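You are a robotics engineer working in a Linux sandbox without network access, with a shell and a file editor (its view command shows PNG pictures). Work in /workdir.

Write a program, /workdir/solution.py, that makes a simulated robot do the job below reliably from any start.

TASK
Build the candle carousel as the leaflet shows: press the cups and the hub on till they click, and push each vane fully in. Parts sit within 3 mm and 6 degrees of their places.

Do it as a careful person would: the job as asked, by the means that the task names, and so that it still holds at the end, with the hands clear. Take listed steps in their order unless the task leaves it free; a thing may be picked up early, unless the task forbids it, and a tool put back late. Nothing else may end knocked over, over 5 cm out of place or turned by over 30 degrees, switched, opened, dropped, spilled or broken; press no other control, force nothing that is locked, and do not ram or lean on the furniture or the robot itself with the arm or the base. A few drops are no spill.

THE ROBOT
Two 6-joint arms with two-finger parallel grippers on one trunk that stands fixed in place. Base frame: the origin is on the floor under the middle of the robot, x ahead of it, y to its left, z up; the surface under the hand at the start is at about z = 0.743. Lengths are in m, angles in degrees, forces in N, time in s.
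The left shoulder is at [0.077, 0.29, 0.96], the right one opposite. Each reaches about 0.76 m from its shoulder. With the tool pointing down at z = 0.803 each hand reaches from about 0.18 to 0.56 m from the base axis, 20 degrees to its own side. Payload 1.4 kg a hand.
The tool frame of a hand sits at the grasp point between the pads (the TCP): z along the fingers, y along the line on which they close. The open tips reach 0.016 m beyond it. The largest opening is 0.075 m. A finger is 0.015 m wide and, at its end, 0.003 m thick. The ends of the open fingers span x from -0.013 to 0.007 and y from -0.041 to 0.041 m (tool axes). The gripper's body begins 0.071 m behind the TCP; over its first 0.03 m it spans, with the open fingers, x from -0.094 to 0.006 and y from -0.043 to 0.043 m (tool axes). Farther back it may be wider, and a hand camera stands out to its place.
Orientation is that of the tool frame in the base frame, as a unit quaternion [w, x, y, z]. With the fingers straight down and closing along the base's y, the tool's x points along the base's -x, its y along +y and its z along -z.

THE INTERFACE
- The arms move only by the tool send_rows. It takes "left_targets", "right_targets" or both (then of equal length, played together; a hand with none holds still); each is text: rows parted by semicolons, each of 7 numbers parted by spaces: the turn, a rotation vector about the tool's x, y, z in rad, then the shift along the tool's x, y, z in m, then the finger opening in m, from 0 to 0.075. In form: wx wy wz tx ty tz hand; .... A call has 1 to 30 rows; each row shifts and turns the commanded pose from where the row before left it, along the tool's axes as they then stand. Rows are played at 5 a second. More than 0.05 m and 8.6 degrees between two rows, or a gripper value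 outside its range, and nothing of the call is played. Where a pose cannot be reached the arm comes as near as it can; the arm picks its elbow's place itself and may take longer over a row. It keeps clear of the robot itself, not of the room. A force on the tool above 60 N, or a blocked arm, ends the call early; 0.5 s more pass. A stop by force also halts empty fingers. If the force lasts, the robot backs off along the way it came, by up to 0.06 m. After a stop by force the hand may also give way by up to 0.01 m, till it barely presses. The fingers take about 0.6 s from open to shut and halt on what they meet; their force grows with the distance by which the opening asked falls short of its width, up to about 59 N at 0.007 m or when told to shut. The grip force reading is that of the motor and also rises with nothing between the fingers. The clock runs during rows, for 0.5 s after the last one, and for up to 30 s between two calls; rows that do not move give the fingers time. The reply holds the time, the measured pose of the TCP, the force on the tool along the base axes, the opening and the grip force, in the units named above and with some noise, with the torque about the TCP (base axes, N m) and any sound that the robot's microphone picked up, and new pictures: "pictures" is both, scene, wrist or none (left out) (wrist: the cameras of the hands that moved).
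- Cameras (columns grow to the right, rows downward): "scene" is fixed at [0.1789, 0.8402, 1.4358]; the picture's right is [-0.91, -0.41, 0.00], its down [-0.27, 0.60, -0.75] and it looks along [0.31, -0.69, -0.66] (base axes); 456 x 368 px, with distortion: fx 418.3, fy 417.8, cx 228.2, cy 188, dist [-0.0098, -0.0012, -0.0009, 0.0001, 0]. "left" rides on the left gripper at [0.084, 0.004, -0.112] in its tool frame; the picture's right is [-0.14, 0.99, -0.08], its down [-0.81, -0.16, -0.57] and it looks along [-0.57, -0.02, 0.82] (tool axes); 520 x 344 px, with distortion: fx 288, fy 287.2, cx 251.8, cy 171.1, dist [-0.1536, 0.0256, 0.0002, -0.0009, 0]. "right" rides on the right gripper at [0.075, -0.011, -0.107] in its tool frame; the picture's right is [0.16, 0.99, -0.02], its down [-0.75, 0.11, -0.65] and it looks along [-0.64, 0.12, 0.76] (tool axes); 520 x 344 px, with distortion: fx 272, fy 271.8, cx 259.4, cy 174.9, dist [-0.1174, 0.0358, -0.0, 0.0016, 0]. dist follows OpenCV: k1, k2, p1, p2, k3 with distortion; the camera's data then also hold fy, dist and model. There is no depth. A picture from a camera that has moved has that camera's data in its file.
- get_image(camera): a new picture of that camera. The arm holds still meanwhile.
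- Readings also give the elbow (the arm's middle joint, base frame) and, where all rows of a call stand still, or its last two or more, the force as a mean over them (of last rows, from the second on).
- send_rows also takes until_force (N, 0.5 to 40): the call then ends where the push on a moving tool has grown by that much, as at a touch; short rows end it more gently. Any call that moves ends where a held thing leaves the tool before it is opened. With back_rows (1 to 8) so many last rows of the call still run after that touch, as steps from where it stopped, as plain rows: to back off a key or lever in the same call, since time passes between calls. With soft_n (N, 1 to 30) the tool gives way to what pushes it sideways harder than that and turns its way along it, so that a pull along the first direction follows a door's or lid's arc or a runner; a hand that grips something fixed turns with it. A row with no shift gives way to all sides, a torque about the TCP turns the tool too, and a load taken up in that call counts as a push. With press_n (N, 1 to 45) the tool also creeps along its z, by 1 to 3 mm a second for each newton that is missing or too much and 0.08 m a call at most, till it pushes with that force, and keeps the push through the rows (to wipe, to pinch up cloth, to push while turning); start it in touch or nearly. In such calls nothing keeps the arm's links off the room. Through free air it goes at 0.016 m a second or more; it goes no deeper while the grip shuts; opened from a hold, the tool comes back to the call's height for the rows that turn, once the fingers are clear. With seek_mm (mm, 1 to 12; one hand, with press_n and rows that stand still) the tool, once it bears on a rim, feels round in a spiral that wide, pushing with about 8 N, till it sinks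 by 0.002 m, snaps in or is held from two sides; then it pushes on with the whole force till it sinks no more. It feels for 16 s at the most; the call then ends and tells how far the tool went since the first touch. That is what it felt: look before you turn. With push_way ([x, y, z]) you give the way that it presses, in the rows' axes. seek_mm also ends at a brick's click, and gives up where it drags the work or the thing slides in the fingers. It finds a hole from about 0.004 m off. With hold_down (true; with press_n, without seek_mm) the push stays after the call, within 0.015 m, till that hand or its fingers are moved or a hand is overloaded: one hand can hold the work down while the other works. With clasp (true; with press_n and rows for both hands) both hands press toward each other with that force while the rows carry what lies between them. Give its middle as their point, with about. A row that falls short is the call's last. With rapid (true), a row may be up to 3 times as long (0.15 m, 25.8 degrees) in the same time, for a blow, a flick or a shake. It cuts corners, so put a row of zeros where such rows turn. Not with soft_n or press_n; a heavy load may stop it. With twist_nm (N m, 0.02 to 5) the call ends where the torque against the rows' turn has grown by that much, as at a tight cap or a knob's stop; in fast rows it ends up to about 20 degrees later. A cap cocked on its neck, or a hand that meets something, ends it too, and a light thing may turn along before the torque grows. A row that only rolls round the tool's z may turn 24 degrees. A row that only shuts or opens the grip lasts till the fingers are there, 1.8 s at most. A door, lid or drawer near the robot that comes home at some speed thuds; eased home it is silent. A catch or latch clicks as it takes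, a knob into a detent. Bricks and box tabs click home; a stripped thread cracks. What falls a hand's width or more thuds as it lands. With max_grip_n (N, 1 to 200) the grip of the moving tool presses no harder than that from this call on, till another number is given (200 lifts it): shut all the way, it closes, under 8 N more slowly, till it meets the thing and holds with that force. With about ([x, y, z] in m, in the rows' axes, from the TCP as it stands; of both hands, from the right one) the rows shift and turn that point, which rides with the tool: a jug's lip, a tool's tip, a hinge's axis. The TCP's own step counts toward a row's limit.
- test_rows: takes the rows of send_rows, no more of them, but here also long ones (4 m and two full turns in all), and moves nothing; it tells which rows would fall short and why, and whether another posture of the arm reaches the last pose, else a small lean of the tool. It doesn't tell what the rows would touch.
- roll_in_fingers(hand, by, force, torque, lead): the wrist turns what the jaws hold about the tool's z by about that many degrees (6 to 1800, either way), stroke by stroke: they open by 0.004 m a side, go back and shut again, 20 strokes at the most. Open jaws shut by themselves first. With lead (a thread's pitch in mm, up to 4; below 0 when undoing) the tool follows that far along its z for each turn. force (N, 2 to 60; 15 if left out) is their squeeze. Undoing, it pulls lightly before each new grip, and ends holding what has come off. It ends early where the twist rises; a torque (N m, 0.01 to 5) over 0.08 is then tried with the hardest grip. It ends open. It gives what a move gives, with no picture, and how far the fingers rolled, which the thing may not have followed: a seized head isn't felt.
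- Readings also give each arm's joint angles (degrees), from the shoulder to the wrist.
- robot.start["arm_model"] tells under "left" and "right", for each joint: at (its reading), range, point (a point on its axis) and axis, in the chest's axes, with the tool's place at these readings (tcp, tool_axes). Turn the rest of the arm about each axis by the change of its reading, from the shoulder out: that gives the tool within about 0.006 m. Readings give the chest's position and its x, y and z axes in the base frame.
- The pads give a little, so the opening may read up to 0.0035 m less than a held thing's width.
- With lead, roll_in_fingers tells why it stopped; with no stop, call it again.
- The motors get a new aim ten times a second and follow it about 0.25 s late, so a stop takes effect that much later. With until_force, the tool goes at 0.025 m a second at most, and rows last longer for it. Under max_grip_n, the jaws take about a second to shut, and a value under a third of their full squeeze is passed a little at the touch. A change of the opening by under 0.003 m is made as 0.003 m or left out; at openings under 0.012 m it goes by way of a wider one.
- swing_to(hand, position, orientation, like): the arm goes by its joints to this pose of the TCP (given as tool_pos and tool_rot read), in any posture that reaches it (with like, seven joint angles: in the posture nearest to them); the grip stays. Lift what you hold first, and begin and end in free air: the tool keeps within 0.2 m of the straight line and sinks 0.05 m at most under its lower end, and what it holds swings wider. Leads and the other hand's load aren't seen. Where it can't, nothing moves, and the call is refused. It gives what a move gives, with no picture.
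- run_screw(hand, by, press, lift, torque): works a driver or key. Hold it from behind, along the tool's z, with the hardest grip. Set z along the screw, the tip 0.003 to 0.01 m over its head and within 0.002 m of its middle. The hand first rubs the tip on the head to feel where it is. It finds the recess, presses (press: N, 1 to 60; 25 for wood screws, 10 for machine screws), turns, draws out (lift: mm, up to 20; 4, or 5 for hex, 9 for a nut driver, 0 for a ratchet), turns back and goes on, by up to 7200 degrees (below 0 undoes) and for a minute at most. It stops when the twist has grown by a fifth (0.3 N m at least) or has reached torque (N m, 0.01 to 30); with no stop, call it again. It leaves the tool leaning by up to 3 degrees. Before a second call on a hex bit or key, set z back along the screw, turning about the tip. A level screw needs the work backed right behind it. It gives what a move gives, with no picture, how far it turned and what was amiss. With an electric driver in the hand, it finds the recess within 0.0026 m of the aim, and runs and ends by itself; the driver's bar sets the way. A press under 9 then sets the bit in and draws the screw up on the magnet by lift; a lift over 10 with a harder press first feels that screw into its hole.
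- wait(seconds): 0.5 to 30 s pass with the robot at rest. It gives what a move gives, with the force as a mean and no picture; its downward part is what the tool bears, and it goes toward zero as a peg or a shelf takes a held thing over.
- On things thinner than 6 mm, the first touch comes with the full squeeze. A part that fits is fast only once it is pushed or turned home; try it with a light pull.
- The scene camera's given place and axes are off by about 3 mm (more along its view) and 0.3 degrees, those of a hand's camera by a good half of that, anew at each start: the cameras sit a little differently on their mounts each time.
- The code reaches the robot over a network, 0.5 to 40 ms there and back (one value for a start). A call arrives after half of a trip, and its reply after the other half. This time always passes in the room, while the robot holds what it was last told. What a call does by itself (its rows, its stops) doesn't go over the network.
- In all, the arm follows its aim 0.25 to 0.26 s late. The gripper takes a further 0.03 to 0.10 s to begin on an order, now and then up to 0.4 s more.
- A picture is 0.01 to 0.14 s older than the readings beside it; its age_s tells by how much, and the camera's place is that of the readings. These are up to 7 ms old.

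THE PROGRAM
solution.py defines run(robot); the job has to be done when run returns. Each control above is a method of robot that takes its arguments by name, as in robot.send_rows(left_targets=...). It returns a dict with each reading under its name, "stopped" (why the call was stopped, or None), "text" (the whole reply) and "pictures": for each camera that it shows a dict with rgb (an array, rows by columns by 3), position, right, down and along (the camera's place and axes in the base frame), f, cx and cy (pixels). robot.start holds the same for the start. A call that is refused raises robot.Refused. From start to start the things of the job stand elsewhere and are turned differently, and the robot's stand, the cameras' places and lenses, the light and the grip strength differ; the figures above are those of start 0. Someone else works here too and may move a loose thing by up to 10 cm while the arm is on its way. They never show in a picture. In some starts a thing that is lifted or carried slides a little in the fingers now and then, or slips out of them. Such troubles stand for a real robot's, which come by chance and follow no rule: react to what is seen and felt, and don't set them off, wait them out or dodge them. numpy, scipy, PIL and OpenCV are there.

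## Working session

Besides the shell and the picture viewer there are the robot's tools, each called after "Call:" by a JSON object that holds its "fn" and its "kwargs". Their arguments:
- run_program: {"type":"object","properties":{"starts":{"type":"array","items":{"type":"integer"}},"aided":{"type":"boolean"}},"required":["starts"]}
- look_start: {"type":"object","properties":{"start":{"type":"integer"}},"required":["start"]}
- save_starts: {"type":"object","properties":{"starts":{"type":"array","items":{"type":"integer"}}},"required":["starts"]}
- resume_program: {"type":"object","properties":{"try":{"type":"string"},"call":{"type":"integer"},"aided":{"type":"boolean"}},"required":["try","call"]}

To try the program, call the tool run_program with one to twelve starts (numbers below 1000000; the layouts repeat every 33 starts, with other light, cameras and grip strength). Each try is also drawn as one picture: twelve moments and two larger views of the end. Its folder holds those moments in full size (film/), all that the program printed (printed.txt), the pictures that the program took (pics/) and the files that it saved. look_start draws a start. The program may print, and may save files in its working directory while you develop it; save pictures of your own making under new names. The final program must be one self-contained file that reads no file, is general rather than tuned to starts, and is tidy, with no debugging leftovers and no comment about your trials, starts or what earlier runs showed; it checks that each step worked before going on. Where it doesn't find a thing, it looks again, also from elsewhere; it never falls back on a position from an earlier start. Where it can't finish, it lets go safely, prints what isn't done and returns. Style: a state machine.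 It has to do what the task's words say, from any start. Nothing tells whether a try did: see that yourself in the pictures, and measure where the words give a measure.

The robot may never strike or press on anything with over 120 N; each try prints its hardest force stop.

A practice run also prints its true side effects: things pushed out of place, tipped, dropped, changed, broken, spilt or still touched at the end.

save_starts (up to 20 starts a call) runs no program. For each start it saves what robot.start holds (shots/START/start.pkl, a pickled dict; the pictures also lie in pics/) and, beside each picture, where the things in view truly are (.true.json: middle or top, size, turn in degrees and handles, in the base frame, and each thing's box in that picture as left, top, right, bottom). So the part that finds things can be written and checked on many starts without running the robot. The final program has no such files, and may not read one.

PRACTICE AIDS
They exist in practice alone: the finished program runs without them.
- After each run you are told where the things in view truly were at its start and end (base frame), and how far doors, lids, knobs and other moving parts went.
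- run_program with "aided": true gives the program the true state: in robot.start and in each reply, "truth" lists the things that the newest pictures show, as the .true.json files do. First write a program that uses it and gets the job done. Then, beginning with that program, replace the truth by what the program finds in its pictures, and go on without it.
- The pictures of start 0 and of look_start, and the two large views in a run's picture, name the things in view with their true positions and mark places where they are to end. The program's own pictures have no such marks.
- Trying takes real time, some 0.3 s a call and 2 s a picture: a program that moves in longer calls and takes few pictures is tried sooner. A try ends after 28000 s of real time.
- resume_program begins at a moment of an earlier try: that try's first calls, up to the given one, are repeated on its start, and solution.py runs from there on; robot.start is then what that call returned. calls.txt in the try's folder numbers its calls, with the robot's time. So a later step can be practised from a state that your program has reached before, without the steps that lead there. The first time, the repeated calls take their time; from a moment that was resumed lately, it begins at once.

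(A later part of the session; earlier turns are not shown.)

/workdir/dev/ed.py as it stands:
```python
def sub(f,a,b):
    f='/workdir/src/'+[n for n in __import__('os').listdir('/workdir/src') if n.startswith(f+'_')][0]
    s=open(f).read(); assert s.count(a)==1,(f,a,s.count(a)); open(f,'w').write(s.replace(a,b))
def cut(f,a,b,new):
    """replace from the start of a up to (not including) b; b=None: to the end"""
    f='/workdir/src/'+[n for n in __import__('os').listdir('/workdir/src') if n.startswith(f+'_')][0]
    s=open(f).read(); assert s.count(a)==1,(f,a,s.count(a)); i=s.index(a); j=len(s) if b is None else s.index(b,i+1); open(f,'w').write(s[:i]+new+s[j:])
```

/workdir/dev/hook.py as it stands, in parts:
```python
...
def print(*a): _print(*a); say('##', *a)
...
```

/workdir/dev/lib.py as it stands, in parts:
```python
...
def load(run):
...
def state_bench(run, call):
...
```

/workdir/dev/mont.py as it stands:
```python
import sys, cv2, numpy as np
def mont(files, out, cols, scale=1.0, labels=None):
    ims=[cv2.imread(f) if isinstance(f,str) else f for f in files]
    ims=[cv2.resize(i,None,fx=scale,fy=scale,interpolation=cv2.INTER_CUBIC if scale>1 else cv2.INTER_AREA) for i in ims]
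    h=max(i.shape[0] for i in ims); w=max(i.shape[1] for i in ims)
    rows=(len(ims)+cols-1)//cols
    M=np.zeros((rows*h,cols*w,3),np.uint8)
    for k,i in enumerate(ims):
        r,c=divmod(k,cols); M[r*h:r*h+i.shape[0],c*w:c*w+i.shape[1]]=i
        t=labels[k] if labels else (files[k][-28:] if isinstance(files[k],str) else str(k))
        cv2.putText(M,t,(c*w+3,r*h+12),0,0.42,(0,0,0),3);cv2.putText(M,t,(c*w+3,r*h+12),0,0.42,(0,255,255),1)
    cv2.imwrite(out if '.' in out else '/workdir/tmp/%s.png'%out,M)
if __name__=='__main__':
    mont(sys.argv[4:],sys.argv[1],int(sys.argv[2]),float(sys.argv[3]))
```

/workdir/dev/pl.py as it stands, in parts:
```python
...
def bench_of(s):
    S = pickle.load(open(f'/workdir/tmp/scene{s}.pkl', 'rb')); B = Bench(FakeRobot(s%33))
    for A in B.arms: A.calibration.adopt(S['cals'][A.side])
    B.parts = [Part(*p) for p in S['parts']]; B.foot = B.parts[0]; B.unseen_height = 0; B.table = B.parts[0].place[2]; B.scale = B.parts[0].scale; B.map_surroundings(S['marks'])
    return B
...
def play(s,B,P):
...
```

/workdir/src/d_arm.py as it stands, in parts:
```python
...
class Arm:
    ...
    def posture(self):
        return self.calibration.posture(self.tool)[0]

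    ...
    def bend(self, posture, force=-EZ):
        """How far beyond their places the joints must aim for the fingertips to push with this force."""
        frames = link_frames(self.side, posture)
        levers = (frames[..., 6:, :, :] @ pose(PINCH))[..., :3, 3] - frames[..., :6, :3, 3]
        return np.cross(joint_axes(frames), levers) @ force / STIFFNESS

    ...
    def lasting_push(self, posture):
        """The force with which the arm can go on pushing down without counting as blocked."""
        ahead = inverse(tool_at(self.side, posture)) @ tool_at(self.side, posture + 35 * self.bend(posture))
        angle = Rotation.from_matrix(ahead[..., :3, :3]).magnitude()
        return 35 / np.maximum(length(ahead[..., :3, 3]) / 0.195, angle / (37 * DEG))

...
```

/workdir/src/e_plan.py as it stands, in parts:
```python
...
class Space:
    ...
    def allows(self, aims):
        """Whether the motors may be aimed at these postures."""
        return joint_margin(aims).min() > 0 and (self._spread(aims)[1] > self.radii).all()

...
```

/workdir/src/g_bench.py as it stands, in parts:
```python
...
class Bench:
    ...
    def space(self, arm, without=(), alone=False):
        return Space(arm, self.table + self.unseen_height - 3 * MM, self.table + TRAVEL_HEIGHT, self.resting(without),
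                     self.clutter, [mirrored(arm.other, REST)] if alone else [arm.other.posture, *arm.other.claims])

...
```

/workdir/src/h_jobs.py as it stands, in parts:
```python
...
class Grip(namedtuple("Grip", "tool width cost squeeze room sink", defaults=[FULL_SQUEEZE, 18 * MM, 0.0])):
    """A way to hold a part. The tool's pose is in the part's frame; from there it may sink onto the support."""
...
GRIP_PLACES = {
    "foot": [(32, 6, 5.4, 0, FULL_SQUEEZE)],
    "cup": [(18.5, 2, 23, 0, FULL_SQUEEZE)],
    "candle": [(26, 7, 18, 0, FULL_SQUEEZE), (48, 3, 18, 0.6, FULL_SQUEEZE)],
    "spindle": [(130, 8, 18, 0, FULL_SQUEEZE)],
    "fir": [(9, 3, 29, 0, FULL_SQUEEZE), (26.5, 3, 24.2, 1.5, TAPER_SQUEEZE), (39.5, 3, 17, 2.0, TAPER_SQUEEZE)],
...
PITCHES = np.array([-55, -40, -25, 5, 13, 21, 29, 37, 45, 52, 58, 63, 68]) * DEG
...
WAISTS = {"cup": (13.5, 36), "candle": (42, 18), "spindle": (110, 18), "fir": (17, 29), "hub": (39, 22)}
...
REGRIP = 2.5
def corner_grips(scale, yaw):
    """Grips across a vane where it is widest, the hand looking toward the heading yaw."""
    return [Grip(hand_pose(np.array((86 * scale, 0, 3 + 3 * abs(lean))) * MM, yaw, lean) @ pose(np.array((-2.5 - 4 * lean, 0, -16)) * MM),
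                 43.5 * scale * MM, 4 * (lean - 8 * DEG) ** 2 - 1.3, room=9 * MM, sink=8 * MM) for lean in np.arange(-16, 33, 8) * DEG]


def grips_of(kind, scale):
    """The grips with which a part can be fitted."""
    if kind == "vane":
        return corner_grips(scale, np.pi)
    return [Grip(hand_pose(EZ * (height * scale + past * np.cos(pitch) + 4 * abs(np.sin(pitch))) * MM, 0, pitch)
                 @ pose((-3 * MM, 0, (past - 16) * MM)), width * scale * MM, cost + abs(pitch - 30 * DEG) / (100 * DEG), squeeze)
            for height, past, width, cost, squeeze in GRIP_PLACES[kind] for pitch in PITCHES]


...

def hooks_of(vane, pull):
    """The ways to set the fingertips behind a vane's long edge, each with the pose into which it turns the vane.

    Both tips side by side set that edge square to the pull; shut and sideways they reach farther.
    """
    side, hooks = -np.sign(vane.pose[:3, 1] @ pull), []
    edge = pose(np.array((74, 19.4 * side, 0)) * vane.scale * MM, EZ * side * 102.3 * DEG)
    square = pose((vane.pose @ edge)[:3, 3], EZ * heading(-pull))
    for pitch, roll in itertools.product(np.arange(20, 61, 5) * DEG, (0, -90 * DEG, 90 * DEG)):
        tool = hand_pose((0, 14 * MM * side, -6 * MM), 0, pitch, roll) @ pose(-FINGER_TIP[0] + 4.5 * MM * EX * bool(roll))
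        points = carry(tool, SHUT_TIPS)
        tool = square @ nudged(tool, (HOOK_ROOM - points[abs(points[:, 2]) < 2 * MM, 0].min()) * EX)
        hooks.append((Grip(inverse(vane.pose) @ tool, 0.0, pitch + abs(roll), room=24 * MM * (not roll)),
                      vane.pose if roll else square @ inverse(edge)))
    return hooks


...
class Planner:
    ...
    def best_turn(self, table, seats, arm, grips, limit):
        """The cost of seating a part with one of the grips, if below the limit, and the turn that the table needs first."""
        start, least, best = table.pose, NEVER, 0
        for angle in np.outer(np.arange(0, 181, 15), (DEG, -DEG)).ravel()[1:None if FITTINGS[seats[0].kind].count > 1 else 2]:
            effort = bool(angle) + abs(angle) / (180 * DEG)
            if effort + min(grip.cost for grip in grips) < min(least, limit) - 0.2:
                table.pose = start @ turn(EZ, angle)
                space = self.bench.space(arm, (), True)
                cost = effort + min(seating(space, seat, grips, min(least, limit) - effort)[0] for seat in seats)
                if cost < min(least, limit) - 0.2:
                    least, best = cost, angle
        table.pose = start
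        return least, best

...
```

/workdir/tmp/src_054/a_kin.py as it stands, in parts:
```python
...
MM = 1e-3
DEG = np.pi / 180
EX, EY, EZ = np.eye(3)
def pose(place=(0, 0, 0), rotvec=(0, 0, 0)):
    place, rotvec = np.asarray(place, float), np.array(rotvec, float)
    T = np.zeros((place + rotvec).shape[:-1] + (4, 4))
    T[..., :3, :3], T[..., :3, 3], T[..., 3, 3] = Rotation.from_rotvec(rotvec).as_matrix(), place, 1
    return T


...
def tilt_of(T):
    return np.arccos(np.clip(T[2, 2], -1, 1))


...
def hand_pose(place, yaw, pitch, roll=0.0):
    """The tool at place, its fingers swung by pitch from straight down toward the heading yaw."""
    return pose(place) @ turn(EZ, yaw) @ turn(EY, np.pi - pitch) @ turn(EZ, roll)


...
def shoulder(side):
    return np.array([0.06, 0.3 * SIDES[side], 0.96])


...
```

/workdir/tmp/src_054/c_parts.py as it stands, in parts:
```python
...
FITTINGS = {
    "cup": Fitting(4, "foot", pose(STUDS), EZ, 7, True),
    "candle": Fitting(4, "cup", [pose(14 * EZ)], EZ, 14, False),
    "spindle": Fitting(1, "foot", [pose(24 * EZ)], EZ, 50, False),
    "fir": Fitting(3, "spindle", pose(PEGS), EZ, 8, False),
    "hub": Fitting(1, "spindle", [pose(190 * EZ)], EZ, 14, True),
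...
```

View /workdir/tmp/a.png

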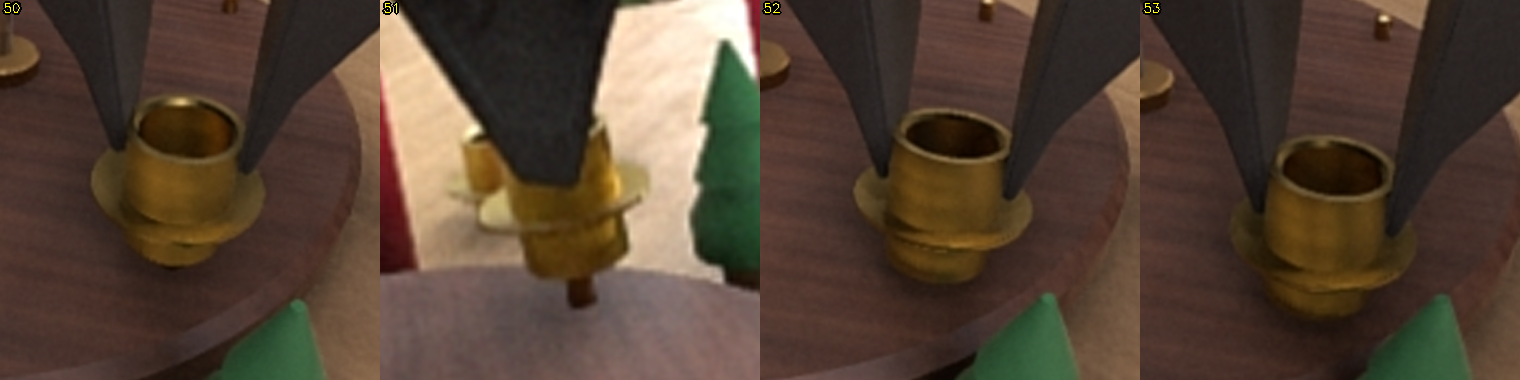

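```bash
cd /workdir; for s in 124 128; do grep -B14 -A12 "passed its limit" runs/058_start$s/dev.txt | cut -c1-170 | head -32; done; cd dev; cat > _t.py <<'E'
from lib import *
B,P=state_bench('058_start122',139); A=B.arms[1]
for r in np.arange(.25,.54,.03):
    o=[]
    for p in (-5,0,5,13,21):
        T=hand_pose(shoulder('right')*(1,1,0)+(r*.87,r*.5,B.table+.055),30*DEG,p*DEG); q,m=A.calibration.posture(T)
        sp=B.space(A,(),True).load(.023)
        ok=[f for f in (20,30,36,42,46,50,54) if sp.allows(q-A.calibration.values[0]+np.outer((10,f/2,f),A.bend(q)))]
        o.append('p%d: %.0fN m%.0f ok%d'%(p,A.lasting_push(q),m/DEG,max(ok,default=0)))
    print('%.2f'%r,*o,sep=' | ')
E
python3 _t.py
```

```text
      push 28 0.0 left 0.0 [-0.1 -0.5 24.2]
      push 28 0.3 left -1.1 [ 1.6 -0.5 24.3]
      push 28 0.0 left -1.8 [-0.9  0.2 25.3]
      push 28 0.0 left -2.7 [-1.2 -1.  24.5]
      push 28 0.3 left -5.4 [ 1.6 -1.4 23.9]
      push 28 0.0 left -5.7 [-1.9 -1.6 23.8]
      push 35 0.0 left -8.6 [ 2.5 -0.  28.5]
      push 35 0.3 left -8.7 [ 3.5  0.7 28.6]
      push 35 0.0 left -8.9 [ 0.2  0.4 28.5]
      push 42 0.0 left -8.5 [ 1.4  0.  35.1]
      push 42 0.3 left -8.7 [ 4.8 -0.3 35.7]
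      push 42 0.0 left -8.7 [ 0.8 -0.5 34.2]
      push 48 0.0 left -8.8 [ 0.1  0.2 40.1]
      push 48 0.3 left -9.1 [-2.2 -0.9 39.2]
   !! 369.2 {'stopped in row 2 (right hand)': 'the force on the tool passed its limit at 71 N (the readings are from after the stop); the commanded pose is now the measur
## Setback in 'press': stopped in row 2 (right hand): the force on the tool passed its limit at 71 N (the readings are from after the stop); the commanded pose is now the
  recover t372 c247 
      fit check_hold [58] cup 0.22 [0.3 2.  4.4] [ 3.5 -1.3  0.1]
      fit check_hold [58] cup 0.48 [-0.8  6.9 15.9] [-1.5 -0.1 -0. ]
      fit check_hold [58] cup 0.16 [-2.8 -2.1 -0.7] [-0.1 -1.3  0.2]
      fit check_hold [58] cup 0.08 [ 1.3  8.9 16.8] [ 8.1 -0.7 -0.1]
  carry t378 c250 hold [-14.5   2.7 -12.7] [ 2.   5.9 -1.3]
      fit check_hold [59] cup 0.40 [0.7 0.5 0.3] [-0.2  0.8  0.1]
      fit check_hold [59] cup 0.45 [ 6.5 -1.1  8.4] [  0.2 -11.2  -0.4]
      fit check_hold [59] cup 0.42 [ 5.4 -0.4 15.4] [-1.   2.9  0.2]
      fit check_hold [59] cup 0.10 [ 5.6 -2.1  8.4] [-0.   7.7  0.3]
  set_down t382 c255 
  release t387 c257 
      push 12 0.3 left 7.8 [-2.5 -3.3 11. ]
      push 12 0.0 left 7.6 [-0.8 -0.4 10.3]
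      push 20 0.0 left 5.9 [ 0.6 -0.3 16.5]
      push 20 0.3 left 5.7 [ 0.1 -0.4 15.8]
      push 20 0.0 left 5.9 [ 1.1  1.5 18. ]
      push 28 0.0 left 4.1 [-0.5  0.  22.8]
      push 28 0.3 left 3.6 [ 3.   0.1 23.7]
      push 28 0.0 left 3.6 [ 0.7  0.4 24.4]
      push 35 0.0 left -0.1 [ 2.9  2.  27.4]
      push 35 0.3 left -1.1 [ 2.1  0.2 31.6]
      push 35 0.0 left -1.3 [-0.2 -0.3 31.6]
      push 35 0.0 left -1.2 [-1.  -0.4 29.8]
      push 35 0.3 left -1.6 [ 0.8 -0.1 31.1]
      push 35 0.0 left -1.6 [-1.5 -0.1 31. ]
   !! 354.9 {'heard': 'snap', 'stopped in row 2 (right hand)': 'the force on the tool passed its limit at 60 N (the readings are from after the stop); the commanded pose 
## Setback in 'press': stopped in row 2 (right hand): the force on the tool passed its limit at 60 N (the readings are from after the stop); the commanded pose is now the
  recover t356 c260 
## The cup did not go home; trying again.
  back_out t356 c260 
      push 5 0.0 left 0.2 [1.4 0.8 4.9]
  press t359 c263 rel [-1.6  0.2  0.3] [0.6 0.2 0.1]
  release t363 c265 
      fit measure [64] foot 0.55 [-0.5 -1.1  0.5] [-0.   0.  -0.1] cup 0.62 [ 1.5  0.6 -0.6] [-0.3 -0.9 -0.2]
    seen rel [ 1.9  1.8 -1.1] [-0.3 -0.9 -0.1]
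## A cup is fitted.
  inspect t364 c267 
choose t364 c267 JOB carry right cup [ 461.1 -570.   735.1] -> [ 500.  -230.4  753. ] pitch 21 cost 0.1
      fit confirm [65] cup 0.67 [ 0.   0.3 -0. ] [ 0.  0. -0.]
0.25 | p-5: 141N m48 ok54 | p0: 183N m43 ok54 | p5: 172N m38 ok42 | p13: 103N m30 ok46 | p21: 66N m22 ok0
0.28 | p-5: 127N m46 ok54 | p0: 153N m51 ok54 | p5: 143N m46 ok54 | p13: 95N m37 ok42 | p21: 64N m29 ok0
0.31 | p-5: 113N m42 ok54 | p0: 128N m49 ok54 | p5: 121N m54 ok54 | p13: 86N m45 ok46 | p21: 61N m36 ok20
0.34 | p-5: 99N m38 ok54 | p0: 108N m45 ok54 | p5: 103N m52 ok54 | p13: 78N m53 ok54 | p21: 58N m43 ok36
0.37 | p-5: 87N m33 ok54 | p0: 93N m41 ok54 | p5: 89N m48 ok54 | p13: 71N m60 ok54 | p21: 54N m51 ok50
0.40 | p-5: 76N m28 ok54 | p0: 80N m36 ok54 | p5: 78N m44 ok54 | p13: 64N m57 ok54 | p21: 51N m60 ok54
0.43 | p-5: 67N m17 ok54 | p0: 70N m27 ok54 | p5: 68N m37 ok54 | p13: 58N m52 ok54 | p21: 47N m66 ok54
0.46 | p-5: 59N m2 ok54 | p0: 62N m12 ok54 | p5: 61N m22 ok54 | p13: 53N m39 ok54 | p21: 44N m56 ok54
0.49 | p-5: 58N m-15 ok54 | p0: 56N m-5 ok54 | p5: 54N m7 ok54 | p13: 49N m24 ok54 | p21: 41N m41 ok54
0.52 | p-5: 58N m-30 ok54 | p0: 56N m-20 ok54 | p5: 52N m-10 ok54 | p13: 45N m9 ok54 | p21: 39N m26 ok54
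```

```bash
cd /workdir; cp -r src tmp/src_058; cd dev; cat > _e.py <<'E'
from ed import *
cut('h','def grips_of(kind, scale):','def hooks_of(','''def body_grips(kind, scale):
    return [Grip(hand_pose(EZ * (height * scale + past * np.cos(pitch) + 4 * abs(np.sin(pitch))) * MM, 0, pitch)
                 @ pose((-3 * MM, 0, (past - 16) * MM)), width * scale * MM, cost + abs(pitch - 30 * DEG) / (100 * DEG), squeeze)
            for height, past, width, cost, squeeze in GRIP_PLACES[kind] for pitch in PITCHES]


def grips_of(kind, scale):
    """The grips with which a part can be fitted. A cup tips under a hard push unless both fingertips stand flat on its dish."""
    if kind == "vane":
        return corner_grips(scale, np.pi)
    if kind == "cup":
        return [Grip(hand_pose((14 * scale + 2) * MM * EZ, 0, lean) @ pose(np.array((-2.5 - 20 * lean, 0, -16)) * MM),
                     23 * scale * MM, (lean / (5 * DEG)) ** 2, room=7 * MM, sink=8 * MM) for lean in np.array([0, 3, 5]) * DEG]
    return body_grips(kind, scale)


def spare_grips(part):
    """Further grips, for moving a part that stands or lies awkwardly."""
    if part.kind == "vane":
        return corner_grips(part.scale, 0)
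    height, width = np.multiply(WAISTS[part.kind], part.scale * MM)
    return body_grips(part.kind, part.scale) * (part.kind == "cup") + [
        Grip(hand_pose(height * EZ, 0, pitch) @ pose((-2 * MM, 0, -12 * MM)), width, REGRIP, room=12 * MM)
        for pitch in np.arange(-180, 180, 8) * DEG if part.fallen and abs(abs(pitch) - tilt_of(part.pose)) < 55 * DEG]


''')
sub('h','''        for angle in np.outer(np.arange(0, 181, 15), (DEG, -DEG)).ravel()[1:None if FITTINGS[seats[0].kind].count > 1 else 2]:''',
'''        step = 360 if FITTINGS[seats[0].kind].count == 1 else 90 if table is self.bench.foot else 15
        for angle in np.outer(np.arange(0, 181, step), (DEG, -DEG)).ravel()[1:]:''')
E
python3 _e.py; cat > pc.py <<'E'
# planning of the cups only
from pl import *
for s in map(int,sys.argv[1:]):
    B=bench_of(s); u=B.undone; B.undone=lambda: {k:v for k,v in u().items() if k=='cup'}
    P=Planner(B); P.prod=lambda V: None; play(s,B,P)
E
(OMP_NUM_THREADS=1 timeout 550 python3 pc.py 0 1 2 3 5 6 8 9 43 44 > ../tmp/p5.txt 2>&1 &  OMP_NUM_THREADS=1 timeout 550 python3 pc.py 45 46 47 48 49 50 51 52 53 54 > ../tmp/p53.txt 2>&1; wait); cat ../tmp/p5.txt ../tmp/p53.txt | grep -v prods
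```

```text
0 [0.45 0.05] n 6 2s [Rfoo29 82] Lcup0 Lcup0 Rcup0 [Rfoo29 -90] Rcup0
1 [0.41 0.01] n 8 3s >Rcup29 [Lfoo29 134] Rcup0 Rcup0 [Rfoo29 90] Rcup0 >Rcup29 Lcup0
2 [ 0.46 -0.09] n 6 2s >Rcan29 [Rfoo29 113] Rcup0 Rcup0 Rcup0 Rcup0:1.0
3 [ 0.47 -0.02] n 5 2s Rcup0 Rcup0 Rcup0 [Lfoo29 90] Rcup0
5 [0.46 0.03] n 9 5s >Lcup0 >Lfir29 >Rcup29 [Rfoo58 237] Rcup0 Lcup0 Rcup0 [Rfoo29 90] Lcup0
6 [ 0.41 -0.12] n 8 3s >Lcup29 >Rcup0 [Rfoo29 204] Rcup0 Rcup0 Rcup0 [Lfoo29 90] Lcup0
8 [0.4  0.01] n 6 1s [Lfoo29 25] Rcup0 Rcup0 Rcup0 >Lcup29 Lcup0
9 [ 0.41 -0.11] n 5 1s [Lfoo29 131] Rcup0 Rcup0 Rcup0 Rcup0
43 [0.46 0.05] n 6 2s [Lfoo29 16] Lcup0 Lcup0 Rcup0 [Rfoo29 -90] Rcup0
44 [ 0.43 -0.08] n 5 1s [Rfoo29 105] Rcup0 Rcup0 Rcup0 Rcup0
45 [ 0.49 -0.1 ] n 7 3s [Rfoo29 108] Rcup0 Rcup0 [Rfoo29 90] Rcup0 [Rfoo29 90] Rcup0
46 [0.42 0.  ] n 6 3s [Lfoo29 70] Rcup0 Rcup0 Rcup0 [Lfoo29 -90] Rcup0
47 [ 0.43 -0.08] n 7 2s >Rcup0 >Rcup29 [Rfoo37 195] Rcup0 Rcup0 Rcup0 Rcup0
48 [ 0.4  -0.13] n 6 1s >Rcup0 [Rfoo29 170] Rcup0 Rcup0 Rcup0 Rcup0
49 [ 0.43 -0.04] n 9 4s >Rcan29 >Rcup29 >Rspi29 [Rfoo29 136] Rcup0 Rcup0 Rcup0 >Rcup45 Lcup0
50 [ 0.41 -0.05] n 5 1s [Rfoo29 123] Rcup0 Rcup0 Rcup0 Rcup0:1.3
51 [ 0.44 -0.04] n 5 1s [Rfoo29 103] Rcup0 Lcup0 Rcup0:1.2 Rcup0:1.3
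52 [ 0.41 -0.11] n 5 1s [Rfoo29 79] Rcup0 Rcup0 Rcup0 Rcup0
53 [ 0.42 -0.13] n 7 2s >Rcup0 [Rfoo29 163] Rcup0 Rcup0 Rcup0 >Rcup37 Rcup0
54 [ 0.43 -0.05] n 5 1s [Lfoo29 103] Rcup0 Rcup0 Lcup0 Rcup0
```

```bash
cd /workdir && wc -l src/*.py && ls runs | tail -12
```

```text
   240 src/a_kin.py
   167 src/b_view.py
   314 src/c_parts.py
   216 src/d_arm.py
   126 src/e_plan.py
   194 src/f_find.py
   230 src/g_bench.py
   395 src/h_jobs.py
   494 src/i_task.py
  2376 total
054_start118
055_start114
056_start114
057_start114
058_start119
058_start122
058_start124
058_start125
058_start128
058_start131
058_start137
058_start138
```

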